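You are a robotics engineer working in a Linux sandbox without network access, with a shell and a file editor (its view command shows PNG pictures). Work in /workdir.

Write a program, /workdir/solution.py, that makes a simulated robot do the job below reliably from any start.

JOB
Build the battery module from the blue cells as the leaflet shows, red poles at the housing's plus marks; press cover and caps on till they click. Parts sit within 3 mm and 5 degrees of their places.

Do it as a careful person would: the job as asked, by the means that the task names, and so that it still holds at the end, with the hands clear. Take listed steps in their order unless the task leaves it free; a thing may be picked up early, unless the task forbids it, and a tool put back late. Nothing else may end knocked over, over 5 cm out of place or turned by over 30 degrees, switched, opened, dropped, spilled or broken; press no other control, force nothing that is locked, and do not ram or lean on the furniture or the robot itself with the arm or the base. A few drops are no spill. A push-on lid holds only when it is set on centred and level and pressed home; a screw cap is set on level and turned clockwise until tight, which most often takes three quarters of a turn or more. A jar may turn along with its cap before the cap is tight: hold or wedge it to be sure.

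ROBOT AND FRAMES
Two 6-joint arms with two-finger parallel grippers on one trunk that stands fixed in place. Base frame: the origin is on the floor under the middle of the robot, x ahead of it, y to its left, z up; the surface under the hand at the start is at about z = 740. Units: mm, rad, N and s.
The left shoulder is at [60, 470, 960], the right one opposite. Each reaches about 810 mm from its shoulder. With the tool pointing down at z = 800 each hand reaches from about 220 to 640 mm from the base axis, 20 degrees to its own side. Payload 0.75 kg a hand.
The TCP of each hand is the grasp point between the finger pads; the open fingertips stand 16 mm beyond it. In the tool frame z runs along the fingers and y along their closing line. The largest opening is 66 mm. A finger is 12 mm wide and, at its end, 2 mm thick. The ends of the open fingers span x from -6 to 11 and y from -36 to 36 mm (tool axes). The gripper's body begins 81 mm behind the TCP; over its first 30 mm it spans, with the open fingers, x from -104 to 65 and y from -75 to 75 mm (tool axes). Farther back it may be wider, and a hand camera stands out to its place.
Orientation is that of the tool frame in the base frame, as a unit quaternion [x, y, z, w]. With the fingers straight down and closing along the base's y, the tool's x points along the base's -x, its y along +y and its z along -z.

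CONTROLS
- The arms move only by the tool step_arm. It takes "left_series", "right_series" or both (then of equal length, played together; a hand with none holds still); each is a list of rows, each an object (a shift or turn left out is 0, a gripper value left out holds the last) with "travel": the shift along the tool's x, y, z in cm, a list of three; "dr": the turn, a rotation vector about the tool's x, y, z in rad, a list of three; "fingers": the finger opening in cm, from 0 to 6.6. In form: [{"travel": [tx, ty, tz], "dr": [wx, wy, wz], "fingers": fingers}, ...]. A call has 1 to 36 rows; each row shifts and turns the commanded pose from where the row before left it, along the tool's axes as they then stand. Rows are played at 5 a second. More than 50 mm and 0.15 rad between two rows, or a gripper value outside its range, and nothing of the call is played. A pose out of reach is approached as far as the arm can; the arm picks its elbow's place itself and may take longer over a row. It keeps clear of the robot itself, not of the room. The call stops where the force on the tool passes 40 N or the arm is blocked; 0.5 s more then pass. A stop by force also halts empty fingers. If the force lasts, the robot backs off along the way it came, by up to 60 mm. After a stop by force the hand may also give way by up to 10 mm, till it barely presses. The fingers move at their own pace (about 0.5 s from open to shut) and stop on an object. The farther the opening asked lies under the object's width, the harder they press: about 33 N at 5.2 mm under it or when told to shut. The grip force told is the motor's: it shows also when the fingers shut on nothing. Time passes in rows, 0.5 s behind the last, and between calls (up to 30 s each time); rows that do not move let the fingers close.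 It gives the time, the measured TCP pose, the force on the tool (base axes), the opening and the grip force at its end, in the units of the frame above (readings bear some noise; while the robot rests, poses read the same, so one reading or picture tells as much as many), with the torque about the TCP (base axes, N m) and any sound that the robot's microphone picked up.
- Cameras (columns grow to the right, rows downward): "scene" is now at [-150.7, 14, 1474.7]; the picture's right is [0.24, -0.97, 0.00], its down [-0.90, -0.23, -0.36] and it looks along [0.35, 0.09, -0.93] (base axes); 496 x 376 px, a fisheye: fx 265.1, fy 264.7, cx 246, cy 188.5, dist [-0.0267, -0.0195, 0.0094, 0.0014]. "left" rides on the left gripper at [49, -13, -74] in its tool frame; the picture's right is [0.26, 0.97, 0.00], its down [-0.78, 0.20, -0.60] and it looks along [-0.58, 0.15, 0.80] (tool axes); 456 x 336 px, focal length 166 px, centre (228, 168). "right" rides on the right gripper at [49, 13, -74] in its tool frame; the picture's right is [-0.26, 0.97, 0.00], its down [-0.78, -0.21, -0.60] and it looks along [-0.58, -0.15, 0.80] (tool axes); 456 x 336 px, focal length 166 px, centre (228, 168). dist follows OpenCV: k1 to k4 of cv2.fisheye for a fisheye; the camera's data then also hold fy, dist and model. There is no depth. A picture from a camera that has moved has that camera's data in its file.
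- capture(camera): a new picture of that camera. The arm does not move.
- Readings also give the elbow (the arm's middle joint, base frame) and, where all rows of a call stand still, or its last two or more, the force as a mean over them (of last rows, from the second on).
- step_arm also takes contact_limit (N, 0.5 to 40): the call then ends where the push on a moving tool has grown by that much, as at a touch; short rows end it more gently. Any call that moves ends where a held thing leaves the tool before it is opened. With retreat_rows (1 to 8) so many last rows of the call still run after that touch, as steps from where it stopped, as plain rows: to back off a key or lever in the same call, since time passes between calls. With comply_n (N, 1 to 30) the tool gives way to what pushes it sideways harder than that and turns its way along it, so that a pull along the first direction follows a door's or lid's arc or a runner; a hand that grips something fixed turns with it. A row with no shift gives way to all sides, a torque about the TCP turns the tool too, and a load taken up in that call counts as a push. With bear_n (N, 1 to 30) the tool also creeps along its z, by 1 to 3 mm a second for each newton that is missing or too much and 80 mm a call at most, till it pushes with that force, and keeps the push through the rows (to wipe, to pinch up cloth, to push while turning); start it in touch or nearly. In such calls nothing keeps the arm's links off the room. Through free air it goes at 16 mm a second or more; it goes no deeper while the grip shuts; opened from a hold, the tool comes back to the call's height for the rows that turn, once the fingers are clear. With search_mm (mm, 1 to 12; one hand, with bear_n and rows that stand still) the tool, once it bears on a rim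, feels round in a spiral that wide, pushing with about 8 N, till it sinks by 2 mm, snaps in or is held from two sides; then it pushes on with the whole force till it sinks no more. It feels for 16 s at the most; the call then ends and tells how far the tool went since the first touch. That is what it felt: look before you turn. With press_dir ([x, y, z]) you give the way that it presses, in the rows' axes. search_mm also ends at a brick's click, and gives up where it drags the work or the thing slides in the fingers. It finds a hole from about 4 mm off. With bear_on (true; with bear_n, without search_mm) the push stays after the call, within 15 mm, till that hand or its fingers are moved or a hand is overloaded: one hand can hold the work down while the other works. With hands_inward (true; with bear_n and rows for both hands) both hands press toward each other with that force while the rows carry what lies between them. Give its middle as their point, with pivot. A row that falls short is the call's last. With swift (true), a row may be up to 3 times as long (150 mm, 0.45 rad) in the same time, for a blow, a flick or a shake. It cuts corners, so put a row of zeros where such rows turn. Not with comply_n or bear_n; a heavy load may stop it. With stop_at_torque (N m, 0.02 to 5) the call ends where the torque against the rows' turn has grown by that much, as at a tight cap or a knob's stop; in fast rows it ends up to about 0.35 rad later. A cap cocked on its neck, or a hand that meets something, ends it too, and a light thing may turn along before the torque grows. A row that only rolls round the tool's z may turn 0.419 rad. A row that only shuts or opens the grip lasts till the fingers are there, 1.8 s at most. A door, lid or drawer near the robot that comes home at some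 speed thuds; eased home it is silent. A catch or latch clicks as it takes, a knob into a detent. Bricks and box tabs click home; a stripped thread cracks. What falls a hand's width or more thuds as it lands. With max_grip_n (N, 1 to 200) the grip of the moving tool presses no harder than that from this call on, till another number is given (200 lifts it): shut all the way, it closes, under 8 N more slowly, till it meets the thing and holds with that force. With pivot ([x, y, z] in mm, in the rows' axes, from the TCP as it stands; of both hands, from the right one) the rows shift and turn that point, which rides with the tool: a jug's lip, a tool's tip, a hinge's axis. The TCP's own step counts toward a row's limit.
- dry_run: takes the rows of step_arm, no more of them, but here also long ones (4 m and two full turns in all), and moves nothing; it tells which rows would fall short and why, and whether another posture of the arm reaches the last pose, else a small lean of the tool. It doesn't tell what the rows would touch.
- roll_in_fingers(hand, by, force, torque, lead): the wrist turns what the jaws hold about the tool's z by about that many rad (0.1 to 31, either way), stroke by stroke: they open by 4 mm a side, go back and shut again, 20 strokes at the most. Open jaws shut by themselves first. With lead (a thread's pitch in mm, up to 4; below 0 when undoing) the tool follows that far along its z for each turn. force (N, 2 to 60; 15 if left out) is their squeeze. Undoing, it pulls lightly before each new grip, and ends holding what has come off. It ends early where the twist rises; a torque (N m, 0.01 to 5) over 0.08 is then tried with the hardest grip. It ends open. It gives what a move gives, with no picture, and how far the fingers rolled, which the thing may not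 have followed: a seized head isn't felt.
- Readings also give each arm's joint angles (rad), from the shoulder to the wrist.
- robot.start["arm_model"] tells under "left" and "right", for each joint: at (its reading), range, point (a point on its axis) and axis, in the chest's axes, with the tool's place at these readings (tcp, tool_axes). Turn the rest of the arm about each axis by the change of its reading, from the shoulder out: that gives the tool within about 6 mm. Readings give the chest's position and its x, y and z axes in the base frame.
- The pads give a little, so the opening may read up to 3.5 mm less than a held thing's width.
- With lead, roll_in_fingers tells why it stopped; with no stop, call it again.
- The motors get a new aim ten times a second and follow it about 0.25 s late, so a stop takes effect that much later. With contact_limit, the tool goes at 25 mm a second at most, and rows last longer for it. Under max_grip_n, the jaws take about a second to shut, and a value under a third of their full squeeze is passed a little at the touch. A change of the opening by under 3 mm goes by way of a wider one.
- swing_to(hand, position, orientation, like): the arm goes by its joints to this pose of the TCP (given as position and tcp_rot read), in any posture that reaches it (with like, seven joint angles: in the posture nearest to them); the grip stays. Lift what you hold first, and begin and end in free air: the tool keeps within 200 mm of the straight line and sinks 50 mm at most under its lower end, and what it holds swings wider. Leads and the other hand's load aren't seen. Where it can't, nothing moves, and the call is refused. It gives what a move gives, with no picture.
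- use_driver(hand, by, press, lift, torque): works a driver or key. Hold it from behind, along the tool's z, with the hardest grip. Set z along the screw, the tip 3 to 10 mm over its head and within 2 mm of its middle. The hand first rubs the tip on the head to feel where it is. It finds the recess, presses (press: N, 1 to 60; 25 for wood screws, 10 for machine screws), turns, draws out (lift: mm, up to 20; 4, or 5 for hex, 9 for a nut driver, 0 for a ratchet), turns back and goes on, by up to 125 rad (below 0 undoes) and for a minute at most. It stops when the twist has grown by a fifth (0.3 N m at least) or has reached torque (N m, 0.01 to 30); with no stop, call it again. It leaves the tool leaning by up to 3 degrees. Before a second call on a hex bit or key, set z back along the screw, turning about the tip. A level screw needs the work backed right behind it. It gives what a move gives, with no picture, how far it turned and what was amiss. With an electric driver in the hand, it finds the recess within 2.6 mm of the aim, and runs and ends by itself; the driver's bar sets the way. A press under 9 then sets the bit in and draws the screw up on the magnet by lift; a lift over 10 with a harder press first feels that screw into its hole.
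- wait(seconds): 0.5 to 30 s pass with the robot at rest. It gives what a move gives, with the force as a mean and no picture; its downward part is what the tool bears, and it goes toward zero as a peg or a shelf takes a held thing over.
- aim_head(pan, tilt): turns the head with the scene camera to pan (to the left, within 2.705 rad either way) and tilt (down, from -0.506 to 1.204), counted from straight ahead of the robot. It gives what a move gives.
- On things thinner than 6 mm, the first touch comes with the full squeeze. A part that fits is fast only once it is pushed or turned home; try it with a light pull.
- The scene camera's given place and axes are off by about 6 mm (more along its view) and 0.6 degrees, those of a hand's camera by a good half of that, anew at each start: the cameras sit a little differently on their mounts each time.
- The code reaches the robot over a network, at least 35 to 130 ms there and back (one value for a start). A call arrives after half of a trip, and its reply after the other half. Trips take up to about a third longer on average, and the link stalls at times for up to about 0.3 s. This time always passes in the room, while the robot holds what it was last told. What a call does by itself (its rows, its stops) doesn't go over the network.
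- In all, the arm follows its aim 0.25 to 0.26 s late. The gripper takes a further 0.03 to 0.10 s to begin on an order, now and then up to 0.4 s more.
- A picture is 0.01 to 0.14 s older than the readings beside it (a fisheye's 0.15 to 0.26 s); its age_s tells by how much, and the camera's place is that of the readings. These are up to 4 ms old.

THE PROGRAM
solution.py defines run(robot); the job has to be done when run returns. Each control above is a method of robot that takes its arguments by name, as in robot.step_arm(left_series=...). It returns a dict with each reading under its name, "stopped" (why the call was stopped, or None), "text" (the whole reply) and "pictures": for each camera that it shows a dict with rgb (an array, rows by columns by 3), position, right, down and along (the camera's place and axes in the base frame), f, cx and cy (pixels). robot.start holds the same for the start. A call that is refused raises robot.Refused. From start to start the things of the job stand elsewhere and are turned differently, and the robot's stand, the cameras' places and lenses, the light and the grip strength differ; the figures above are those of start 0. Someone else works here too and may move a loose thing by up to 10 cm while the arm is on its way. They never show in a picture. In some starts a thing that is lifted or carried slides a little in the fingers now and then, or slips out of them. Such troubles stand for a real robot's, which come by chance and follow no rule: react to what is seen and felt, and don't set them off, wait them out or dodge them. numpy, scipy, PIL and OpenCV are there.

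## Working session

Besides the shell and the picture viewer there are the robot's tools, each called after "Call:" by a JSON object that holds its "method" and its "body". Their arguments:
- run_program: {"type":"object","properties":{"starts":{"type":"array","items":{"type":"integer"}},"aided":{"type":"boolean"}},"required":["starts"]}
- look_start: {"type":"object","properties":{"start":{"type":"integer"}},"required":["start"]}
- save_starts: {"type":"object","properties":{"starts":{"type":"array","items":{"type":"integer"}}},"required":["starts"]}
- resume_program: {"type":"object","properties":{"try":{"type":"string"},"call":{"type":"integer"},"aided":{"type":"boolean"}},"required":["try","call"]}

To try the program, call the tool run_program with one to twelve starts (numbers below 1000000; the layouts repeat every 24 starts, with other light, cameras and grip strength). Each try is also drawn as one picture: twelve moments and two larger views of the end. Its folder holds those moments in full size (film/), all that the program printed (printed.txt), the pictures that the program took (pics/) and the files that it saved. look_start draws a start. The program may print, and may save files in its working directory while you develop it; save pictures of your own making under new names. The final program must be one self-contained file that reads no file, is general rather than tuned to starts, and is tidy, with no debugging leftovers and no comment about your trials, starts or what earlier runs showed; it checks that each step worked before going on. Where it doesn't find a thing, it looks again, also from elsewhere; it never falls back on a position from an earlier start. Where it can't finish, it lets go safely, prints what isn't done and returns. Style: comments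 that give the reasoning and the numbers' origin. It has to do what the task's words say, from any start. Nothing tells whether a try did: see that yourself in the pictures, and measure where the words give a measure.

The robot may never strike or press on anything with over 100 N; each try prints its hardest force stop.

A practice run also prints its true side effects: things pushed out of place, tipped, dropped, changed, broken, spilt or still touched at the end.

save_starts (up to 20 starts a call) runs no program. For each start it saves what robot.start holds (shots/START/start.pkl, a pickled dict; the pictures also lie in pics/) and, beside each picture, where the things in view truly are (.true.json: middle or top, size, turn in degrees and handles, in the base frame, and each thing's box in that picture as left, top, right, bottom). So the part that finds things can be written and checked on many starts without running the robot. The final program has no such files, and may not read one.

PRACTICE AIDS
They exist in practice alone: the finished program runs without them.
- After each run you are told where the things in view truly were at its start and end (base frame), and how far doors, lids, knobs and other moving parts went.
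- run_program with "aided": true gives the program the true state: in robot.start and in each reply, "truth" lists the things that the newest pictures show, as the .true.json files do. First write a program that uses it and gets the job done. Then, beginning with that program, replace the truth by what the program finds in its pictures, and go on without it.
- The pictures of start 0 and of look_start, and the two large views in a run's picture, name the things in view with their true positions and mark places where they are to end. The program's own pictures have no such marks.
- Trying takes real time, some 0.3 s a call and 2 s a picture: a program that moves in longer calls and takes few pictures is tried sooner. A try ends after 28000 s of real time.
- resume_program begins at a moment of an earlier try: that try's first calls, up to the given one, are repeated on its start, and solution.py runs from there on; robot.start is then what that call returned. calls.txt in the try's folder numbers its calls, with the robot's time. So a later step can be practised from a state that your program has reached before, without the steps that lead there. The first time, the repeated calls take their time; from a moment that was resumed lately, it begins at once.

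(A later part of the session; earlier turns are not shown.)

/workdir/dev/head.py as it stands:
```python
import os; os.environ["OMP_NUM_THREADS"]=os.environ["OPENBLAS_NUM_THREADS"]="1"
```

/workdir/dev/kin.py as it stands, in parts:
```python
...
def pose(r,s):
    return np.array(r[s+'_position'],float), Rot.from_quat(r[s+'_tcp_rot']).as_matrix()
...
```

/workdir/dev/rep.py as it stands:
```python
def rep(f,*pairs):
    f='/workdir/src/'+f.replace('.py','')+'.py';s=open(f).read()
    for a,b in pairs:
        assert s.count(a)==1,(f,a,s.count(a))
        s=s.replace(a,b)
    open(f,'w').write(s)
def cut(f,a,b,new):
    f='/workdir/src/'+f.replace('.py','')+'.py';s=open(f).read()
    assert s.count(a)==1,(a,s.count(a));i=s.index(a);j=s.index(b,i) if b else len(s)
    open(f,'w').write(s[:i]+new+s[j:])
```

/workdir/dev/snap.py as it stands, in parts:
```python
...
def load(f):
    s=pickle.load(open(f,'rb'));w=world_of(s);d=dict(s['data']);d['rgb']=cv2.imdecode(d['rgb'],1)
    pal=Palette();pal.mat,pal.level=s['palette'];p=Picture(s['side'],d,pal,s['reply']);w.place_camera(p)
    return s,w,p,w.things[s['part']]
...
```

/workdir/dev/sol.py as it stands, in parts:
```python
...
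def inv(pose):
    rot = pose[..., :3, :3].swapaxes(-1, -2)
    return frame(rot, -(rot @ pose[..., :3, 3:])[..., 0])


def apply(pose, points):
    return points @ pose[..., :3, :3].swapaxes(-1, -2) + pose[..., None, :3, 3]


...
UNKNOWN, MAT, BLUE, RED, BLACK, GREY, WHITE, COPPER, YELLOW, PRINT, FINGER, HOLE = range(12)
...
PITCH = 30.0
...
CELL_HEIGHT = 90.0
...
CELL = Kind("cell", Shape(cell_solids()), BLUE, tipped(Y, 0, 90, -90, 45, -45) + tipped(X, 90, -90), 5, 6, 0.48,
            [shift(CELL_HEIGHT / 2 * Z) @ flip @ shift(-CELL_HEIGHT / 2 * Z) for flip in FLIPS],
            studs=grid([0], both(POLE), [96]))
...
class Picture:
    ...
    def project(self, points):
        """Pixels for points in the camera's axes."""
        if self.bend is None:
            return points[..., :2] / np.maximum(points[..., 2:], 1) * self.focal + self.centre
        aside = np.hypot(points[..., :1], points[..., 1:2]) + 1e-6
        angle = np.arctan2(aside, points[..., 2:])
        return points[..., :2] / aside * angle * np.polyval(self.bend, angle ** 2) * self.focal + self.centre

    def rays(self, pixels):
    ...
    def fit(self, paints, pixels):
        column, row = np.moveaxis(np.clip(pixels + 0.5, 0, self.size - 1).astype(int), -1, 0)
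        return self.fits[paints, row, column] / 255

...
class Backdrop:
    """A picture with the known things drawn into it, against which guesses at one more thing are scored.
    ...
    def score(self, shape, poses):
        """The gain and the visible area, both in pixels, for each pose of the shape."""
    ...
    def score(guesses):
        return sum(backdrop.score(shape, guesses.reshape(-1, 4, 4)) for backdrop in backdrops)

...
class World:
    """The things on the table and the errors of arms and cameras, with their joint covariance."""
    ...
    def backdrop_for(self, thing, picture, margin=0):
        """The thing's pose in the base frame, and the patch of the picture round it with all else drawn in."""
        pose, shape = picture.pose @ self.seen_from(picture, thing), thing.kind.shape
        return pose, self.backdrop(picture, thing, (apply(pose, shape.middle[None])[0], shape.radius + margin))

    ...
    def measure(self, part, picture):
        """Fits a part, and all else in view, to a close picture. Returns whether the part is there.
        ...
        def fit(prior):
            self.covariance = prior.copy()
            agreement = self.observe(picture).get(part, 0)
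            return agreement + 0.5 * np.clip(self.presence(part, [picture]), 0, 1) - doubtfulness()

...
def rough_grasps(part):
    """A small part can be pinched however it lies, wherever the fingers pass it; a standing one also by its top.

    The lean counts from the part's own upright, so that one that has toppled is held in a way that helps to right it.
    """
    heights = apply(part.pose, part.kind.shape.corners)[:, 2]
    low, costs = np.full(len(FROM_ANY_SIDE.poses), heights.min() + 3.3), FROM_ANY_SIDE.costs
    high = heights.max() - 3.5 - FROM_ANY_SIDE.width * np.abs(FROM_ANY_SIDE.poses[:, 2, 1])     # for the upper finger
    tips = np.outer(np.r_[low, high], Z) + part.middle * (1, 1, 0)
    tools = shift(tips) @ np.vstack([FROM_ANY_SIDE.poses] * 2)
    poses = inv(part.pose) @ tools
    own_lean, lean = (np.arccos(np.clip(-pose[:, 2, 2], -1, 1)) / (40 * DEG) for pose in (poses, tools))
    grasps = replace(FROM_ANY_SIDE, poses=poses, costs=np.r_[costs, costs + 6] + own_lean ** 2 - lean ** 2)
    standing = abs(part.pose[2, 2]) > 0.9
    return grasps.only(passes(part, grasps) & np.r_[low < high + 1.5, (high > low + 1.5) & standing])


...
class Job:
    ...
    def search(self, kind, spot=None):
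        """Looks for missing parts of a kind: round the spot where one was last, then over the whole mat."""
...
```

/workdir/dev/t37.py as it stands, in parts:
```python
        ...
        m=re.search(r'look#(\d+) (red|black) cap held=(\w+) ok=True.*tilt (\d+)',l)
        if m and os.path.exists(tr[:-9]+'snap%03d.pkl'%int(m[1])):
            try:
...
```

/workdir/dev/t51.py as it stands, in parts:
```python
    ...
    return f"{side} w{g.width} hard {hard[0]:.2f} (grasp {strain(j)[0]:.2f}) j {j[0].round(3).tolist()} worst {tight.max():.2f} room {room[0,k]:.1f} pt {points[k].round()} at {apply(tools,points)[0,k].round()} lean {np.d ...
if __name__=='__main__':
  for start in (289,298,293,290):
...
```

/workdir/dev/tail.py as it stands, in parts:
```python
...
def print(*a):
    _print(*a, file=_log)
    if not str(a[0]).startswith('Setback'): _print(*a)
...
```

```bash
cd /workdir && sed -n 1,135p src/c_pictures.py
```

```text
# ------------------------------------------------------------------------------------------------------------- pictures

class Palette:
    """Tells for one camera how well each pixel fits each paint, from 0 to 255.

    Colours are log(r/g) and log(b/g), which shading leaves alone. The mat serves as the reference for the camera's
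    colour cast and exposure. The hues and limits were read off pictures of the parts.
    """
    MAT_COLOUR = np.array([-0.32, -0.12], np.float32)

    def __init__(self):
        self.mat, self.level = self.MAT_COLOUR, np.log(130)

    def follow_mat(self, colours, levels):
        """Moves the reference to the nearest cluster of colours; it stays where the picture shows little mat."""
        last = self.mat
        for width in (0.1, 0.1, 0.08, 0.06, 0.05, 0.04, 0.04):
            weights = np.exp(-0.5 * ((colours - self.mat) ** 2).sum(1) / width ** 2)
            self.mat = (weights @ colours + 50 * last) / (weights.sum() + 50)
        if (weights > 0.2).sum() > 200:
            self.level = np.median(levels[weights > 0.2])

    def fits(self, rgb):
        smooth = cv2.GaussianBlur(rgb.astype(np.float32), (0, 0), 0.6)
        logs = np.log(smooth + 10)
        colour, level = logs[..., ::2] - logs[..., 1:2], logs.mean(2)
        greenish = ((level > 4) & (colour[..., 0] < self.mat[0] + 0.17))[::3, ::3]
        self.follow_mat(colour[::3, ::3][greenish], level[::3, ::3][greenish])
        colour, level = colour - self.mat + self.MAT_COLOUR, level - self.level
        vivid, hue = np.hypot(colour[..., 0], colour[..., 1]), np.degrees(np.arctan2(colour[..., 1], colour[..., 0]))

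        def near(middle, width):
            return ramp(np.abs((hue - middle + 180) % 360 - 180), width + 8, width - 8)

        fits = np.zeros((HOLE,) + level.shape, np.float32)
        fits[MAT] = near(-160, 28) * ramp(vivid, 0.155, 0.26) * ramp(level, -0.95, -0.6)
        fits[BLUE] = near(128, 36) * ramp(vivid, 0.18, 0.38)
        fits[RED] = near(5, 25) * ramp(vivid, 0.1, 0.3)
        fits[COPPER] = near(-45, 28) * ramp(vivid, 0.05, 0.2)
        fits[YELLOW] = near(-82, 22) * ramp(vivid, 0.15, 0.4)
        dull = np.maximum(ramp(vivid, 0.32, 0.18), near(-160, 50))
        plain = dull * (1 - fits[MAT])
        fits[BLACK] = fits[FINGER] = plain * (0.3 + 0.7 * ramp(level, 0, -0.4))          # glare lightens black
        fits[GREY] = np.maximum(plain * ramp(level, -0.9, -0.45), 0.3 * fits[MAT])       # metal mirrors the mat
        fits[WHITE] = plain * ramp(level, -0.15, 0.2)
        # The rim of a black thing blurs into the mat; where copper glints, it turns yellow and then white.
        fits[BLACK] = np.maximum(fits[BLACK], dull * ramp(level, -0.2, -0.55))
        red, blue = smooth[..., 0], smooth[..., 2]
        glint = np.maximum(plain * ramp(level, 0.35, 0.55), ramp(red, 225, 245))
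        fits[COPPER] = np.maximum(fits[COPPER], glint * (0.6 + 0.4 * ramp(red - blue, 20, 50)))
        fits[PRINT], fits[UNKNOWN] = 1 - fits[MAT], 0.8
        return (fits * 255).astype(np.uint8)


class Picture:
    def __init__(self, camera, data, palette, reply):
        self.camera, self.rgb = camera, data["rgb"]
        self.size = np.array(self.rgb.shape[1::-1])
        self.focal = np.array([data["f"], data.get("fy", data["f"])], np.float32)
        self.centre = np.array([data["cx"], data["cy"]], np.float32) - 0.5
        self.bend = np.r_[data["dist"][::-1], 1].astype(np.float32) if data.get("model") == "fisheye" else None
        axes = np.array([data["right"], data["down"], data["along"]]).T
        self.pose = self.told = frame(Rotation.from_matrix(axes).as_matrix(), data["position"])
        self.fits = palette.fits(self.rgb)
        self.glare = cv2.erode(self.rgb.min(2), np.ones((5, 5))) > 240      # no edge shows where all is white
        if camera in SIDES:
            self.joints, self.gap = read_joints(reply, camera), reply[camera + "_finger_gap"]

    def project(self, points):
        """Pixels for points in the camera's axes."""
        if self.bend is None:
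            return points[..., :2] / np.maximum(points[..., 2:], 1) * self.focal + self.centre
        aside = np.hypot(points[..., :1], points[..., 1:2]) + 1e-6
        angle = np.arctan2(aside, points[..., 2:])
        return points[..., :2] / aside * angle * np.polyval(self.bend, angle ** 2) * self.focal + self.centre

    def rays(self, pixels):
        flat = (pixels - self.centre) / self.focal
        if self.bend is None:
            return unit(np.c_[flat, np.ones(len(flat))])
        angle = radius = np.linalg.norm(flat, axis=1, keepdims=True) + 1e-9
        for _ in range(6):
            angle = radius / np.polyval(self.bend, angle ** 2)
        return np.c_[flat / radius * np.sin(angle), np.cos(angle)]

    def inside(self, pixels, border=0):
        return ((pixels >= border) & (pixels <= self.size - 1 - border)).all(-1)

    def fit(self, paints, pixels):
        column, row = np.moveaxis(np.clip(pixels + 0.5, 0, self.size - 1).astype(int), -1, 0)
        return self.fits[paints, row, column] / 255

    def outline(self, scene, index):
        """Points on the visible edges of one shape of the scene, about 3 px apart, with the paints on both sides."""
        shape, pose = scene[index]
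        ends = apply(pose, shape.edges.reshape(-1, 3)).reshape(-1, 2, 3)
        ends = ends[(ends[..., 2] > 10).all(1)]
        lengths = np.linalg.norm(np.diff(self.project(ends), axis=1)[:, 0], axis=1)
        total = np.round(np.cumsum(np.minimum(lengths / 3, 60))).astype(int)
        counts = np.diff(total, prepend=0)
        edge = np.repeat(np.arange(len(ends)), counts)
        share = (np.arange(len(edge)) - (total - counts)[edge] + 0.5) / counts[edge]
        run = ends[edge, 1] - ends[edge, 0]
        points = ends[edge, 0] + share[:, None] * run
        seen = self.inside(self.project(points), 4)
        seen[seen] = cast(scene, unit(points[seen]))[0] > np.linalg.norm(points[seen], axis=1) - 0.3
        points, run = points[seen], run[seen]
        pixels = self.project(points)
        across = unit(self.project(points + 1e-3 * run) - pixels)[:, ::-1] * (-1, 1)
        # An edge can be measured only where no other one runs within 1.8 px of it.
        probes = pixels + np.multiply.outer((-1.8, -0.3, 0.3, 1.8), across)
        _, paint, normal = cast(scene, self.rays(probes.reshape(-1, 2)))
        paint, normal = paint.reshape(4, -1), normal.reshape(4, -1, 3)
        flat = (normal[1:] * normal[:-1]).sum(2)
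        crease = (flat[0] > 0.9) & (flat[1] < 0.7) & (flat[2] > 0.9)
        keep = (paint[0] == paint[1]) & (paint[2] == paint[3]) & ((paint[1] != paint[2]) | crease)
        keep &= ~self.glare[tuple(np.round(pixels[:, ::-1]).astype(int).T)]
        if shape not in FINGERS:
            keep &= (paint != FINGER).all(0)
        return apply(inv(pose), points[keep]), across[keep], paint[1:3, keep]

    def find_edges(self, pixels, across, paints, reach):
        """How far across each expected edge the picture's own edge lies, and how much that can be trusted."""
        steps = np.arange(-reach - 2, reach + 2.1, 0.5)
        line = pixels[:, None] + steps[:, None] * across[:, None]
        beside = (across[:, None, ::-1] * (1, -1))
        colours = sum(cv2.remap(self.rgb, (line + k * beside).astype(np.float32), None, cv2.INTER_LINEAR,
                                borderMode=cv2.BORDER_REPLICATE).astype(np.float32) for k in (-1, 0, 1))
        colours = 16 * np.sqrt(colours / 3 + 6)         # the root evens out the grain between dark and bright
        slope = np.linalg.norm(colours[:, 3:] - colours[:, :-3], axis=2)
        before, here, after = slope[:, :-2], slope[:, 1:-1], slope[:, 2:]
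        places = steps[1:-4] + 0.75
        sides = [0.15 + self.fit(paint[:, None], pixels[:, None] + (places + out)[:, None] * across[:, None])
```

```bash
cd /workdir && sed -n 135,269p src/c_pictures.py | grep -n "class Backdrop" ; sed -n '/^class Backdrop/,$p' src/c_pictures.py; sed -n '/def presence/,/def measure/p' src/d_world.py
```

```text
32:class Backdrop:
class Backdrop:
    """A picture with the known things drawn into it, against which guesses at one more thing are scored.

    A guess gains where it covers pixels of its own paint that nothing known accounts for, and loses where it covers
    pixels of another paint. Pixels hidden behind a known thing count for nothing.
    """

    def __init__(self, picture, scene, around=None):
        self.picture, self.view = picture, inv(picture.pose)
        low, high = np.zeros(2, int), picture.size
        if around is not None:
            middle, radius = around
            pixels = picture.project(apply(self.view, middle + radius * grid(both(1), both(1), both(1))))
            low = np.clip(pixels.min(0), 0, picture.size - 4).astype(int)
            high = np.clip(pixels.max(0), low + 4, picture.size).astype(int)
        self.stride = 1 if np.prod(high - low) < 15000 else 2
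        self.low, self.size = low, (high - low) // self.stride * self.stride
        self.rays = picture.rays(grid(*[np.arange(a, a + n, self.stride) + (self.stride - 1) / 2
                                        for a, n in zip(self.low[::-1], self.size[::-1])])[:, ::-1])
        self.fits = picture.fits[:, low[1]:low[1] + self.size[1], low[0]:low[0] + self.size[0]].reshape(HOLE, -1)
        self.coarse_depth, self.coarse_paint = np.full(len(self.rays), np.inf), np.zeros(len(self.rays), np.uint8)
        self.draw(scene)

    def draw(self, scene):
        def image(values):
            return values.reshape(self.size[::-1] // self.stride).repeat(self.stride, 0).repeat(self.stride, 1)

        def widened(mask):      # known things may be drawn 2 px off
            return cv2.dilate(image(mask).astype(np.uint8), np.ones((5, 5))).ravel()

        depth, paint, _ = cast(scene, self.rays)
        front = depth < self.coarse_depth
        self.coarse_depth[front], self.coarse_paint[front] = depth[front], paint[front]
        self.depth = np.where(widened(self.coarse_paint == FINGER), 0, image(self.coarse_depth).ravel())
        self.known = np.max([self.fits[p] * widened(self.coarse_paint == p) for p in np.unique(self.coarse_paint)], 0)

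    def gain(self, points, paints):
        """For points in the camera's axes: what their paints gain there (-1 to 1), and pixels per mm2, 0 if hidden."""
        distance = np.sqrt(np.einsum("...k,...k", points, points))
        pixels = self.picture.project(points) + (0.5 - self.low).astype(np.float32)
        column, row = pixels[..., 0], pixels[..., 1]
        inside = (column >= 0) & (column < self.size[0]) & (row >= 0) & (row < self.size[1]) & (points[..., 2] > 15)
        index = np.where(inside, np.floor(row) * np.float32(self.size[0]) + column, 0).astype(int)
        index = np.minimum(index, len(self.known) - 1)
        fit = self.fits[paints, index].astype(np.float32)
        gain = (fit - np.maximum(self.known[index], 255 - fit)) / 255
        depth = np.maximum(points[..., 2], 15) if self.picture.bend is None else distance
        return gain, (inside & (distance < self.depth[index] + 4)) * self.picture.focal[0] ** 2 * distance / depth ** 3

    def exact_score(self, kind, pose):
        """Like score for one pose, but pixel by pixel, so that small details count as well.

        A third number tells how much of the area is forfeit because the part's paint goes on all round it.
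        """
        depth, paint, _ = cast([(kind.shape, self.view @ pose)], self.rays)
        hit = np.isfinite(depth)
        gain, density = self.gain(self.rays[hit] * depth[hit, None], paint[hit])
        away = cv2.distanceTransform((~hit).reshape(self.size[::-1] // self.stride).astype(np.uint8), cv2.DIST_L2, 3)
        ring = np.abs(away.ravel() - 4.5 / self.stride) < 2 / self.stride
        spill = self.gain(self.rays[ring] * 100, kind.paint)[0].clip(0).sum() / (ring.sum() + 1)
        seen = (density > 0) * self.stride ** 2
        # Beyond the mat any paint may show, so a part can't be expected to gain much there.
        area = seen @ np.where((self.coarse_paint[hit] == UNKNOWN) & (gain > 0), 0.3, 1)
        if kind is CARRIER:     # in a bright picture its marks shrink to thin rings, so what shows of them counts wider
            marks, image = np.isin(paint[hit], (RED, BLACK)), np.full(len(hit), -1, np.float32)
            image[hit] = np.where(marks, gain, -1)
            gain = np.where(marks, cv2.dilate(image.reshape(away.shape), np.ones((5, 5))).ravel()[hit], gain)
        if kind is CELL:        # half of a cell is as grey as the tray, and more where it mirrors a lamp
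            return np.array([2 * np.maximum(gain, np.where(self.coarse_paint[hit] == GREY, -0.3, -1)) @ seen, area, 0])
        return np.array([gain @ seen, area, spill * area])

    def score(self, shape, poses):
        """The gain and the visible area, both in pixels, for each pose of the shape."""
        poses = (self.view @ poses).astype(np.float32)
        points = apply(poses, shape.spots.astype(np.float32))
        eyes = inv(poses)[:, :3, 3]
        facing = (eyes @ shape.normals.T - (shape.spots * shape.normals).sum(1)).astype(np.float32)
        guess, spot = np.nonzero((facing > 0) & shape.in_view[((eyes - shape.middle) @ OUTLOOKS.T).argmax(1)])
        points = points[guess, spot]
        gain, density = self.gain(points, shape.spot_paints[spot])
        area = density * facing[guess, spot] / np.sqrt(np.einsum("nk,nk->n", points, points)) * shape.spot_area
        return np.array([np.bincount(guess, gain * area, len(poses)), np.bincount(guess, area, len(poses))])


def climb(shape, backdrops, poses, steps, rng, rounds=10):
    """Random hill climbing from several poses at once, with shrinking steps and ever fewer survivors.

    Steps are taken in the base's axes about the shape's middle. Returns the best pose, its gain and its area.
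    """
    def score(guesses):
        return sum(backdrop.score(shape, guesses.reshape(-1, 4, 4)) for backdrop in backdrops)

    brood = 24
    for survivors, scale in zip(np.geomspace(12, 1.5, rounds).astype(int), np.geomspace(1, 0.12, rounds)):
        poses = poses[np.argsort(-score(poses)[0])[:survivors]]
        middles = shift(apply(poses, shape.middle[None])[:, 0])
        centred = inv(middles) @ poses
        tries = rng.normal(size=(len(poses), brood, 6)) * steps * scale
        tries[:, 0] = 0
        guesses = middles[:, None] @ twist(tries.reshape(-1, 6)).reshape(-1, brood, 4, 4) @ centred[:, None]
        best = np.argsort(-score(guesses)[0].reshape(-1, brood), axis=1)[:, :4, None]
        poses = middles @ twist(np.array([0.45, 0.25, 0.18, 0.12]) @ np.take_along_axis(tries, best, 1)) @ centred
    gains, areas = score(poses)
    return poses[gains.argmax()], gains.max(), areas[gains.argmax()]
    def presence(self, thing, pictures):
        """How well the pictures bear out that the thing is where it is believed to be, from -1 to 1."""
        gain, area = 0, 20
        for pose, backdrop in (self.backdrop_for(thing, picture) for picture in pictures):
            gain, area = backdrop.exact_score(thing.kind, pose)[:2] + (gain, area)
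        return gain / area

    def reacquire(self, thing, picture, steps):
        """Moves a thing to the pose nearby where its paints fit best. Returns whether they fit much better there."""
        pose, backdrop = self.backdrop_for(thing, picture, 4 * steps[0])
        found = climb(thing.kind.shape, [backdrop], pose[None].repeat(8, 0), steps, self.rng, 8)[0]
        (before, area, _), (after, _, _) = (backdrop.exact_score(thing.kind, guess) for guess in (pose, found))
        thing.pose = thing.pose @ inv(pose) @ found
        self.doubt(thing, spread(3, 5))
        return after > before + 0.15 * area + 20

    def tell_apart(self, thing, pictures):
        """Takes on a pose that looks almost the same if 100 px or more speak for it. Returns whether there is one."""
        gains = sum(np.array([backdrop.exact_score(thing.kind, pose @ change)[0] for change in thing.kind.lookalikes])
                    for pose, backdrop in (self.backdrop_for(thing, picture, PITCH) for picture in pictures))
        if gains.max() < gains[0] + 100:
            return False
        thing.pose = thing.pose @ thing.kind.lookalikes[gains.argmax()]
        self.doubt(thing, spread(2, 3))
        return True

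    def tell_ends(self, cap, picture):
        """Takes a cap to be the other way up if its hole shows at the wrong end. Returns whether it does.

        In pictures the open end's middle is over 1.3 times darker than its rim, the closed end's under 1.1 times.
        """
        pose, middle = self.seen_from(picture, cap), cap.kind.shape.middle
        eye = inv(pose)[:3, 3]
        top = eye[2] > middle[2]
        end, rings = 2 * middle * top, np.r_[disc(0, 0, 1, [0]), disc(0, 0, 4.8, [0])]
        pixels = picture.project(apply(pose @ shift(end + grid((-1, 0, 1), (-1, 0, 1), [0])), rings))
        grey = cv2.remap(picture.rgb, pixels.astype(np.float32), None, cv2.INTER_LINEAR).mean(2) + 5
        contrast, facing = (np.sort(grey[:, 12:])[:, 2] / grey[:, :12].mean(1)).max(), abs(unit(eye - end)[2])
        wrong = contrast > 1.3 and facing > 0.3 if top else contrast < 1.1 and facing > 0.6
        if wrong:
            cap.pose = cap.pose @ shift(2 * middle) @ turn(X, np.pi)
            self.doubt(cap, spread(1, 1.5))
        return wrong

    def measure(self, part, picture):
```

```bash
cd /workdir/dev && nproc && cat > /tmp/e.py <<'EOF'
from rep import rep
rep('c_pictures',('''        gain, density = self.gain(self.rays[hit] * depth[hit, None], paint[hit])
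''','''        points = self.rays[hit] * depth[hit, None]
        gain, density = self.gain(points, paint[hit])
'''),
('''        if kind is CELL:        # half of a cell is as grey as the tray, and more where it mirrors a lamp
            return np.array([2 * np.maximum(gain, np.where(self.coarse_paint[hit] == GREY, -0.3, -1)) @ seen, area, 0])
''','''        if kind is CELL:        # where its body mirrors a lamp it is as pale as its label or the tray: that tells little
            body = apply(inv(self.view @ pose), points)[:, 2] < CELL_HEIGHT - 1
            pale = body & (self.picture.fit(GREY, self.picture.project(points)) > 0.5)
            return np.array([2 * np.where(pale, -0.3, gain) @ seen, area, 0])
'''))
EOF
PYTHONPATH=. python3 /tmp/e.py; cp sol.py sol_old.py; cat ../src/*.py > sol.py; cat > t55.py <<'EOF'
import os; os.environ["OMP_NUM_THREADS"]=os.environ["OPENBLAS_NUM_THREADS"]="1"
from snap import *
import sol,inspect,re,textwrap,sys
from multiprocessing import Pool
old=open('sol_old.py').read();i=old.index('    def exact_score');ns=dict(sol.__dict__);exec(textwrap.dedent(old[i:old.index('    def score(',i)]),ns);OLD=ns['exact_score'];NEW=Backdrop.exact_score
World.tell_apart=lambda *a:False
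def one(f):
    s,w,p,c=load(f)
    ok=w.measure(c,p);pose,b=w.backdrop_for(c,p,PITCH)
    g=[np.array([fn(b,CELL,pose@ch)[:2] for ch in CELL.lookalikes]) for fn in (OLD,NEW)]
    return f,ok,round(c.pose[2,2],1),g
if __name__=='__main__':
    fs=[]
    for t in sorted(glob.glob('/workdir/runs/0[23]*_start*/trace.txt')):
        if not re.search('02[4-8]_|036',t): continue
        for l in open(t):
            m=re.match(r'\s+look#(\d+) cell held=False.*tilt (\d+)',l)
            if m and (int(m[2])>20 or int(m[1])%5==0): fs.append(t[:-9]+'snap%03d.pkl'%int(m[1]))
    print(len(fs))
    with Pool(4) as P: R=P.map(one,fs,8)
    pickle.dump(R,open('/tmp/t55.pkl','wb'))
    for f,ok,up,g in R:
        d=[x[1:,0]-x[0,0] for x in g]
        if max(d[0].max(),d[1].max())>100 and ok: print(f[14:],up,'old',d[0].round(),'new',d[1].round(),'pres %.2f %.2f'%tuple(x[0,0]/(x[0,1]+20) for x in g))
    for name,sel in (('lying',lambda u:abs(u)<.9),('standing',lambda u:u>=.9)):
        for k in (0,1):
            print(name,k,'margin pct',np.percentile([g[k][0,0]-g[k][1:,0].max() for f,ok,up,g in R if ok and sel(up)],[1,5,25,50]).round(),'pres',np.percentile([g[k][0,0]/(g[k][0,1]+20) for f,ok,up,g in R if ok and sel(up)],[1,5,25,50]).round(2).tolist())
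EOF
time python3 t55.py
```

```text
2
314
024_start247/snap028.pkl 0.0 old [ -7735. -13913. -13702.] new [-2846.   347.   385.] pres 1.41 0.80
025_start271/snap042.pkl 0.0 old [ -7183. -12974. -12724.] new [-2633.    95.   197.] pres 1.68 1.04
027_start279/snap036.pkl 0.0 old [ -8134. -14843. -14991.] new [-2840.   290.    29.] pres 1.73 0.94
027_start279/snap039.pkl 0.0 old [ -7669. -13667. -13494.] new [-2785.   310.   307.] pres 1.56 0.92
028_start288/snap009.pkl -0.0 old [    71. -18132. -15890.] new [   120. -18083. -15904.] pres 1.79 1.79
028_start294/snap039.pkl 0.0 old [   199. -11983. -14153.] new [   185. -12008. -14153.] pres 1.60 1.60
028_start294/snap041.pkl -0.0 old [   114. -12081. -14189.] new [    80. -12120. -14189.] pres 1.70 1.69
028_start294/snap042.pkl 0.0 old [   108. -10181. -10709.] new [   102. -10186. -10709.] pres 1.52 1.51
028_start297/snap054.pkl 0.0 old [-18252. -18579.  -3286.] new [-17300. -14347.    858.] pres 1.54 1.40
028_start297/snap057.pkl -0.0 old [-15994. -18382.  -5251.] new [-14811. -12997.    128.] pres 1.94 1.64
028_start298/snap048.pkl -0.0 old [-5182. -9965. -9549.] new [-2473.  -213.   115.] pres 1.66 1.00
028_start298/snap051.pkl -0.0 old [-5317. -9016. -8637.] new [-2610.    48.   268.] pres 1.84 1.15
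036_start317/snap045.pkl 0.1 old [-255. 9918. 9581.] new [-185. -175. -263.] pres -0.35 0.31
036_start317/snap046.pkl -0.0 old [3125. 4518. 4348.] new [1725. 5920. 5739.] pres 0.37 0.41
036_start317/snap047.pkl 0.0 old [-164. 6517. 7008.] new [ -124. -1333.  -904.] pres -0.28 0.33
036_start317/snap048.pkl 0.0 old [  327. -9095. -8922.] new [ -1. 100. 228.] pres 0.59 0.30
036_start317/snap049.pkl -0.0 old [-250. 6486. 8051.] new [-142. -873. -240.] pres -0.17 0.42
lying 0 margin pct [-7654.  -109.   914.  6031.] pres [-0.24, 1.31, 1.57, 1.7]
lying 1 margin pct [-678. -200.   22. 1212.] pres [0.32, 0.8, 1.28, 1.51]
standing 0 margin pct [1943. 2348. 4018. 5037.] pres [0.48, 0.69, 0.93, 1.17]
standing 1 margin pct [2238. 2988. 4233. 4833.] pres [0.32, 0.58, 0.88, 1.09]
real	1m10.137s
user	2m15.575s
sys	0m1.135s
```

```bash
cd /workdir && ls && ls dev | head -100 && wc -l src/*.py && diff -r src /tmp/src_034
```

```text
build.sh
dev
lst.py
pics
runs
shots
solution.py
src
start0
__pycache__
all.sh
cand_034.py
cm.py
cm2.py
cm3.py
col1.py
col2.py
col3.py
col4.py
colours.pkl
e1.py
em.py
em2.py
ex.py
exp_limit.py
f3.pkl
fit1.pkl
fit2.py
fitall.py
fitall2.py
fitfinger.py
flt.py
fr.py
fr2.py
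fr3.py
fr4.py
good_023.py
good_034.py
grip1.py
head.py
kin.py
lay.py
m.py
models0.py
mont.py
mount.pkl
ortho.py
p2_1.pkl
p2_14.pkl
p2_29.pkl
p2_4.pkl
p2_5.pkl
p2_8.pkl
p2a.txt
p2b.txt
pics.py
plot.py
prep.py
prep2.py
pushtest.py
rect.py
rep.py
show.py
snap.py
sol.py
sol_old.py
survey_run.py
t1.py
t10.py
t11.py
t12.py
t13.py
t14.py
t15.py
t16.py
t17.py
t18.py
t19.py
t2.py
t20.py
t21.py
t22.py
t23.py
t24.py
t25.py
t26.py
t27.py
t28.py
t3.py
t30.py
t31.py
t32.py
t33.py
t34.py
t35.py
t35b.py
t36.py
t37.py
t38.py
t39.py
t4.py
t40.py
t5.py
t50.py
t51.py
t52.py
t53.py
t54.py
t55.py
   154 src/a_geometry.py
   243 src/b_shapes.py
   272 src/c_pictures.py
   594 src/d_world.py
   318 src/e_plans.py
   211 src/f_arms.py
   510 src/g_job.py
  2302 total
diff -r src/c_pictures.py /tmp/src_034/c_pictures.py
222,223c222
<         points = self.rays[hit] * depth[hit, None]
<         gain, density = self.gain(points, paint[hit])
---
>         gain, density = self.gain(self.rays[hit] * depth[hit, None], paint[hit])
234,237c233,234
<         if kind is CELL:        # where its body mirrors a lamp it is as pale as its label or the tray: that tells little
<             body = apply(inv(self.view @ pose), points)[:, 2] < CELL_HEIGHT - 1
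<             pale = body & (self.picture.fit(GREY, self.picture.project(points)) > 0.5)
<             return np.array([2 * np.where(pale, -0.3, gain) @ seen, area, 0])
---
>         if kind is CELL:        # half of a cell is as grey as the tray, and more where it mirrors a lamp
>             return np.array([2 * np.maximum(gain, np.where(self.coarse_paint[hit] == GREY, -0.3, -1)) @ seen, area, 0])
```

```bash
cd /workdir && cat src/c_pictures.py
```

```text
# ------------------------------------------------------------------------------------------------------------- pictures

class Palette:
    """Tells for one camera how well each pixel fits each paint, from 0 to 255.

    Colours are log(r/g) and log(b/g), which shading leaves alone. The mat serves as the reference for the camera's
    colour cast and exposure. The hues and limits were read off pictures of the parts.
    """
    MAT_COLOUR = np.array([-0.32, -0.12], np.float32)

    def __init__(self):
        self.mat, self.level = self.MAT_COLOUR, np.log(130)

    def follow_mat(self, colours, levels):
        """Moves the reference to the nearest cluster of colours; it stays where the picture shows little mat."""
        last = self.mat
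        for width in (0.1, 0.1, 0.08, 0.06, 0.05, 0.04, 0.04):
            weights = np.exp(-0.5 * ((colours - self.mat) ** 2).sum(1) / width ** 2)
            self.mat = (weights @ colours + 50 * last) / (weights.sum() + 50)
        if (weights > 0.2).sum() > 200:
            self.level = np.median(levels[weights > 0.2])

    def fits(self, rgb):
        smooth = cv2.GaussianBlur(rgb.astype(np.float32), (0, 0), 0.6)
        logs = np.log(smooth + 10)
        colour, level = logs[..., ::2] - logs[..., 1:2], logs.mean(2)
        greenish = ((level > 4) & (colour[..., 0] < self.mat[0] + 0.17))[::3, ::3]
        self.follow_mat(colour[::3, ::3][greenish], level[::3, ::3][greenish])
        colour, level = colour - self.mat + self.MAT_COLOUR, level - self.level
        vivid, hue = np.hypot(colour[..., 0], colour[..., 1]), np.degrees(np.arctan2(colour[..., 1], colour[..., 0]))

        def near(middle, width):
            return ramp(np.abs((hue - middle + 180) % 360 - 180), width + 8, width - 8)

        fits = np.zeros((HOLE,) + level.shape, np.float32)
        fits[MAT] = near(-160, 28) * ramp(vivid, 0.155, 0.26) * ramp(level, -0.95, -0.6)
        fits[BLUE] = near(128, 36) * ramp(vivid, 0.18, 0.38)
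        fits[RED] = near(5, 25) * ramp(vivid, 0.1, 0.3)
        fits[COPPER] = near(-45, 28) * ramp(vivid, 0.05, 0.2)
        fits[YELLOW] = near(-82, 22) * ramp(vivid, 0.15, 0.4)
        dull = np.maximum(ramp(vivid, 0.32, 0.18), near(-160, 50))
        plain = dull * (1 - fits[MAT])
        fits[BLACK] = fits[FINGER] = plain * (0.3 + 0.7 * ramp(level, 0, -0.4))          # glare lightens black
        fits[GREY] = np.maximum(plain * ramp(level, -0.9, -0.45), 0.3 * fits[MAT])       # metal mirrors the mat
        fits[WHITE] = plain * ramp(level, -0.15, 0.2)
        # The rim of a black thing blurs into the mat; where copper glints, it turns yellow and then white.
        fits[BLACK] = np.maximum(fits[BLACK], dull * ramp(level, -0.2, -0.55))
        red, blue = smooth[..., 0], smooth[..., 2]
        glint = np.maximum(plain * ramp(level, 0.35, 0.55), ramp(red, 225, 245))
        fits[COPPER] = np.maximum(fits[COPPER], glint * (0.6 + 0.4 * ramp(red - blue, 20, 50)))
        fits[PRINT], fits[UNKNOWN] = 1 - fits[MAT], 0.8
        return (fits * 255).astype(np.uint8)


class Picture:
    def __init__(self, camera, data, palette, reply):
        self.camera, self.rgb = camera, data["rgb"]
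        self.size = np.array(self.rgb.shape[1::-1])
        self.focal = np.array([data["f"], data.get("fy", data["f"])], np.float32)
        self.centre = np.array([data["cx"], data["cy"]], np.float32) - 0.5
        self.bend = np.r_[data["dist"][::-1], 1].astype(np.float32) if data.get("model") == "fisheye" else None
        axes = np.array([data["right"], data["down"], data["along"]]).T
        self.pose = self.told = frame(Rotation.from_matrix(axes).as_matrix(), data["position"])
        self.fits = palette.fits(self.rgb)
        self.glare = cv2.erode(self.rgb.min(2), np.ones((5, 5))) > 240      # no edge shows where all is white
        if camera in SIDES:
            self.joints, self.gap = read_joints(reply, camera), reply[camera + "_finger_gap"]

    def project(self, points):
        """Pixels for points in the camera's axes."""
        if self.bend is None:
            return points[..., :2] / np.maximum(points[..., 2:], 1) * self.focal + self.centre
        aside = np.hypot(points[..., :1], points[..., 1:2]) + 1e-6
        angle = np.arctan2(aside, points[..., 2:])
        return points[..., :2] / aside * angle * np.polyval(self.bend, angle ** 2) * self.focal + self.centre

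    def rays(self, pixels):
        flat = (pixels - self.centre) / self.focal
        if self.bend is None:
            return unit(np.c_[flat, np.ones(len(flat))])
        angle = radius = np.linalg.norm(flat, axis=1, keepdims=True) + 1e-9
        for _ in range(6):
            angle = radius / np.polyval(self.bend, angle ** 2)
        return np.c_[flat / radius * np.sin(angle), np.cos(angle)]

    def inside(self, pixels, border=0):
        return ((pixels >= border) & (pixels <= self.size - 1 - border)).all(-1)

    def fit(self, paints, pixels):
        column, row = np.moveaxis(np.clip(pixels + 0.5, 0, self.size - 1).astype(int), -1, 0)
        return self.fits[paints, row, column] / 255

    def outline(self, scene, index):
        """Points on the visible edges of one shape of the scene, about 3 px apart, with the paints on both sides."""
        shape, pose = scene[index]
        ends = apply(pose, shape.edges.reshape(-1, 3)).reshape(-1, 2, 3)
        ends = ends[(ends[..., 2] > 10).all(1)]
        lengths = np.linalg.norm(np.diff(self.project(ends), axis=1)[:, 0], axis=1)
        total = np.round(np.cumsum(np.minimum(lengths / 3, 60))).astype(int)
        counts = np.diff(total, prepend=0)
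        edge = np.repeat(np.arange(len(ends)), counts)
        share = (np.arange(len(edge)) - (total - counts)[edge] + 0.5) / counts[edge]
        run = ends[edge, 1] - ends[edge, 0]
        points = ends[edge, 0] + share[:, None] * run
        seen = self.inside(self.project(points), 4)
        seen[seen] = cast(scene, unit(points[seen]))[0] > np.linalg.norm(points[seen], axis=1) - 0.3
        points, run = points[seen], run[seen]
        pixels = self.project(points)
        across = unit(self.project(points + 1e-3 * run) - pixels)[:, ::-1] * (-1, 1)
        # An edge can be measured only where no other one runs within 1.8 px of it.
        probes = pixels + np.multiply.outer((-1.8, -0.3, 0.3, 1.8), across)
        _, paint, normal = cast(scene, self.rays(probes.reshape(-1, 2)))
        paint, normal = paint.reshape(4, -1), normal.reshape(4, -1, 3)
        flat = (normal[1:] * normal[:-1]).sum(2)
        crease = (flat[0] > 0.9) & (flat[1] < 0.7) & (flat[2] > 0.9)
        keep = (paint[0] == paint[1]) & (paint[2] == paint[3]) & ((paint[1] != paint[2]) | crease)
        keep &= ~self.glare[tuple(np.round(pixels[:, ::-1]).astype(int).T)]
        if shape not in FINGERS:
            keep &= (paint != FINGER).all(0)
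        return apply(inv(pose), points[keep]), across[keep], paint[1:3, keep]

    def find_edges(self, pixels, across, paints, reach):
        """How far across each expected edge the picture's own edge lies, and how much that can be trusted."""
        steps = np.arange(-reach - 2, reach + 2.1, 0.5)
        line = pixels[:, None] + steps[:, None] * across[:, None]
        beside = (across[:, None, ::-1] * (1, -1))
        colours = sum(cv2.remap(self.rgb, (line + k * beside).astype(np.float32), None, cv2.INTER_LINEAR,
                                borderMode=cv2.BORDER_REPLICATE).astype(np.float32) for k in (-1, 0, 1))
        colours = 16 * np.sqrt(colours / 3 + 6)         # the root evens out the grain between dark and bright
        slope = np.linalg.norm(colours[:, 3:] - colours[:, :-3], axis=2)
        before, here, after = slope[:, :-2], slope[:, 1:-1], slope[:, 2:]
        places = steps[1:-4] + 0.75
        sides = [0.15 + self.fit(paint[:, None], pixels[:, None] + (places + out)[:, None] * across[:, None])
                 for paint, out in zip(paints, both(2))]
        match = np.minimum(sides[0] * sides[1], 1) * ((here >= after) & (here > before))
        best = np.arange(len(pixels)), (np.sqrt(here) * match * np.exp(-0.5 * (places / reach) ** 2)).argmax(1)
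        peak = 0.25 * (before - after)[best] / np.minimum((before - 2 * here + after)[best], -1e-6)
        return places[best[1]] + np.clip(peak, -0.5, 0.5), ramp(here[best], 6, 31) * match[best]

    def edge_equations(self, pose, outline, reach):
        """Normal equations for the twist that draws an outline onto the picture's edges, and the share that fits."""
        points, across, paints = outline
        seen = apply(pose, points)
        pixels = self.project(seen)
        offset, trust = self.find_edges(pixels, across, paints, reach)
        pull = np.stack([((self.project(seen + 0.1 * axis) - pixels) * across).sum(1) / 0.1
                         for axis in pose[:3, :3].T], 1)
        rows = np.c_[pull, np.cross(points, pull)]
        weights = trust / (1 + (3 * offset / reach) ** 2)
        faint = np.isin(paints, (GREY, WHITE)).all(0) & (trust <= 0.2)     # metal on white may show no edge at all
        share = np.average((trust > 0.2) & (abs(offset) < 1), weights=1 - 0.6 * faint)
        return rows.T @ (rows * weights[:, None]), rows.T @ (weights * offset), share

    def vagueness(self, shape, pose):
        """The covariance of a pose that no number of edge points gets rid of, since neighbouring ones err alike.

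        That is 0.15 mm and 0.15 degrees, and along the view as much as makes the outline 0.3 px wider or narrower.
        """
        sight = shape.middle - inv(pose)[:3, 3]
        along = np.r_[sight * np.linalg.norm(sight) * 0.3 / (self.focal[0] * shape.radius), 0, 0, 0]
        return np.diag(spread(0.15, 0.15) ** 2) + np.outer(along, along)


class Backdrop:
    """A picture with the known things drawn into it, against which guesses at one more thing are scored.

    A guess gains where it covers pixels of its own paint that nothing known accounts for, and loses where it covers
    pixels of another paint. Pixels hidden behind a known thing count for nothing.
    """

    def __init__(self, picture, scene, around=None):
        self.picture, self.view = picture, inv(picture.pose)
        low, high = np.zeros(2, int), picture.size
        if around is not None:
            middle, radius = around
            pixels = picture.project(apply(self.view, middle + radius * grid(both(1), both(1), both(1))))
            low = np.clip(pixels.min(0), 0, picture.size - 4).astype(int)
            high = np.clip(pixels.max(0), low + 4, picture.size).astype(int)
        self.stride = 1 if np.prod(high - low) < 15000 else 2
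        self.low, self.size = low, (high - low) // self.stride * self.stride
        self.rays = picture.rays(grid(*[np.arange(a, a + n, self.stride) + (self.stride - 1) / 2
                                        for a, n in zip(self.low[::-1], self.size[::-1])])[:, ::-1])
        self.fits = picture.fits[:, low[1]:low[1] + self.size[1], low[0]:low[0] + self.size[0]].reshape(HOLE, -1)
        self.coarse_depth, self.coarse_paint = np.full(len(self.rays), np.inf), np.zeros(len(self.rays), np.uint8)
        self.draw(scene)

    def draw(self, scene):
        def image(values):
            return values.reshape(self.size[::-1] // self.stride).repeat(self.stride, 0).repeat(self.stride, 1)

        def widened(mask):      # known things may be drawn 2 px off
            return cv2.dilate(image(mask).astype(np.uint8), np.ones((5, 5))).ravel()

        depth, paint, _ = cast(scene, self.rays)
        front = depth < self.coarse_depth
        self.coarse_depth[front], self.coarse_paint[front] = depth[front], paint[front]
        self.depth = np.where(widened(self.coarse_paint == FINGER), 0, image(self.coarse_depth).ravel())
        self.known = np.max([self.fits[p] * widened(self.coarse_paint == p) for p in np.unique(self.coarse_paint)], 0)

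    def gain(self, points, paints):
        """For points in the camera's axes: what their paints gain there (-1 to 1), and pixels per mm2, 0 if hidden."""
        distance = np.sqrt(np.einsum("...k,...k", points, points))
        pixels = self.picture.project(points) + (0.5 - self.low).astype(np.float32)
        column, row = pixels[..., 0], pixels[..., 1]
        inside = (column >= 0) & (column < self.size[0]) & (row >= 0) & (row < self.size[1]) & (points[..., 2] > 15)
        index = np.where(inside, np.floor(row) * np.float32(self.size[0]) + column, 0).astype(int)
        index = np.minimum(index, len(self.known) - 1)
        fit = self.fits[paints, index].astype(np.float32)
        gain = (fit - np.maximum(self.known[index], 255 - fit)) / 255
        depth = np.maximum(points[..., 2], 15) if self.picture.bend is None else distance
        return gain, (inside & (distance < self.depth[index] + 4)) * self.picture.focal[0] ** 2 * distance / depth ** 3

    def exact_score(self, kind, pose):
        """Like score for one pose, but pixel by pixel, so that small details count as well.

        A third number tells how much of the area is forfeit because the part's paint goes on all round it.
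        """
        depth, paint, _ = cast([(kind.shape, self.view @ pose)], self.rays)
        hit = np.isfinite(depth)
        points = self.rays[hit] * depth[hit, None]
        gain, density = self.gain(points, paint[hit])
        away = cv2.distanceTransform((~hit).reshape(self.size[::-1] // self.stride).astype(np.uint8), cv2.DIST_L2, 3)
        ring = np.abs(away.ravel() - 4.5 / self.stride) < 2 / self.stride
        spill = self.gain(self.rays[ring] * 100, kind.paint)[0].clip(0).sum() / (ring.sum() + 1)
        seen = (density > 0) * self.stride ** 2
        # Beyond the mat any paint may show, so a part can't be expected to gain much there.
        area = seen @ np.where((self.coarse_paint[hit] == UNKNOWN) & (gain > 0), 0.3, 1)
        if kind is CARRIER:     # in a bright picture its marks shrink to thin rings, so what shows of them counts wider
            marks, image = np.isin(paint[hit], (RED, BLACK)), np.full(len(hit), -1, np.float32)
            image[hit] = np.where(marks, gain, -1)
            gain = np.where(marks, cv2.dilate(image.reshape(away.shape), np.ones((5, 5))).ravel()[hit], gain)
        if kind is CELL:        # where its body mirrors a lamp it is as pale as its label or the tray: that tells little
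            body = apply(inv(self.view @ pose), points)[:, 2] < CELL_HEIGHT - 1
            pale = body & (self.picture.fit(GREY, self.picture.project(points)) > 0.5)
            return np.array([2 * np.where(pale, -0.3, gain) @ seen, area, 0])
        return np.array([gain @ seen, area, spill * area])

    def score(self, shape, poses):
        """The gain and the visible area, both in pixels, for each pose of the shape."""
        poses = (self.view @ poses).astype(np.float32)
        points = apply(poses, shape.spots.astype(np.float32))
        eyes = inv(poses)[:, :3, 3]
        facing = (eyes @ shape.normals.T - (shape.spots * shape.normals).sum(1)).astype(np.float32)
        guess, spot = np.nonzero((facing > 0) & shape.in_view[((eyes - shape.middle) @ OUTLOOKS.T).argmax(1)])
        points = points[guess, spot]
        gain, density = self.gain(points, shape.spot_paints[spot])
        area = density * facing[guess, spot] / np.sqrt(np.einsum("nk,nk->n", points, points)) * shape.spot_area
        return np.array([np.bincount(guess, gain * area, len(poses)), np.bincount(guess, area, len(poses))])


def climb(shape, backdrops, poses, steps, rng, rounds=10):
    """Random hill climbing from several poses at once, with shrinking steps and ever fewer survivors.

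    Steps are taken in the base's axes about the shape's middle. Returns the best pose, its gain and its area.
    """
    def score(guesses):
        return sum(backdrop.score(shape, guesses.reshape(-1, 4, 4)) for backdrop in backdrops)

    brood = 24
    for survivors, scale in zip(np.geomspace(12, 1.5, rounds).astype(int), np.geomspace(1, 0.12, rounds)):
        poses = poses[np.argsort(-score(poses)[0])[:survivors]]
        middles = shift(apply(poses, shape.middle[None])[:, 0])
        centred = inv(middles) @ poses
        tries = rng.normal(size=(len(poses), brood, 6)) * steps * scale
        tries[:, 0] = 0
        guesses = middles[:, None] @ twist(tries.reshape(-1, 6)).reshape(-1, brood, 4, 4) @ centred[:, None]
        best = np.argsort(-score(guesses)[0].reshape(-1, brood), axis=1)[:, :4, None]
        poses = middles @ twist(np.array([0.45, 0.25, 0.18, 0.12]) @ np.take_along_axis(tries, best, 1)) @ centred
    gains, areas = score(poses)
    return poses[gains.argmax()], gains.max(), areas[gains.argmax()]
```

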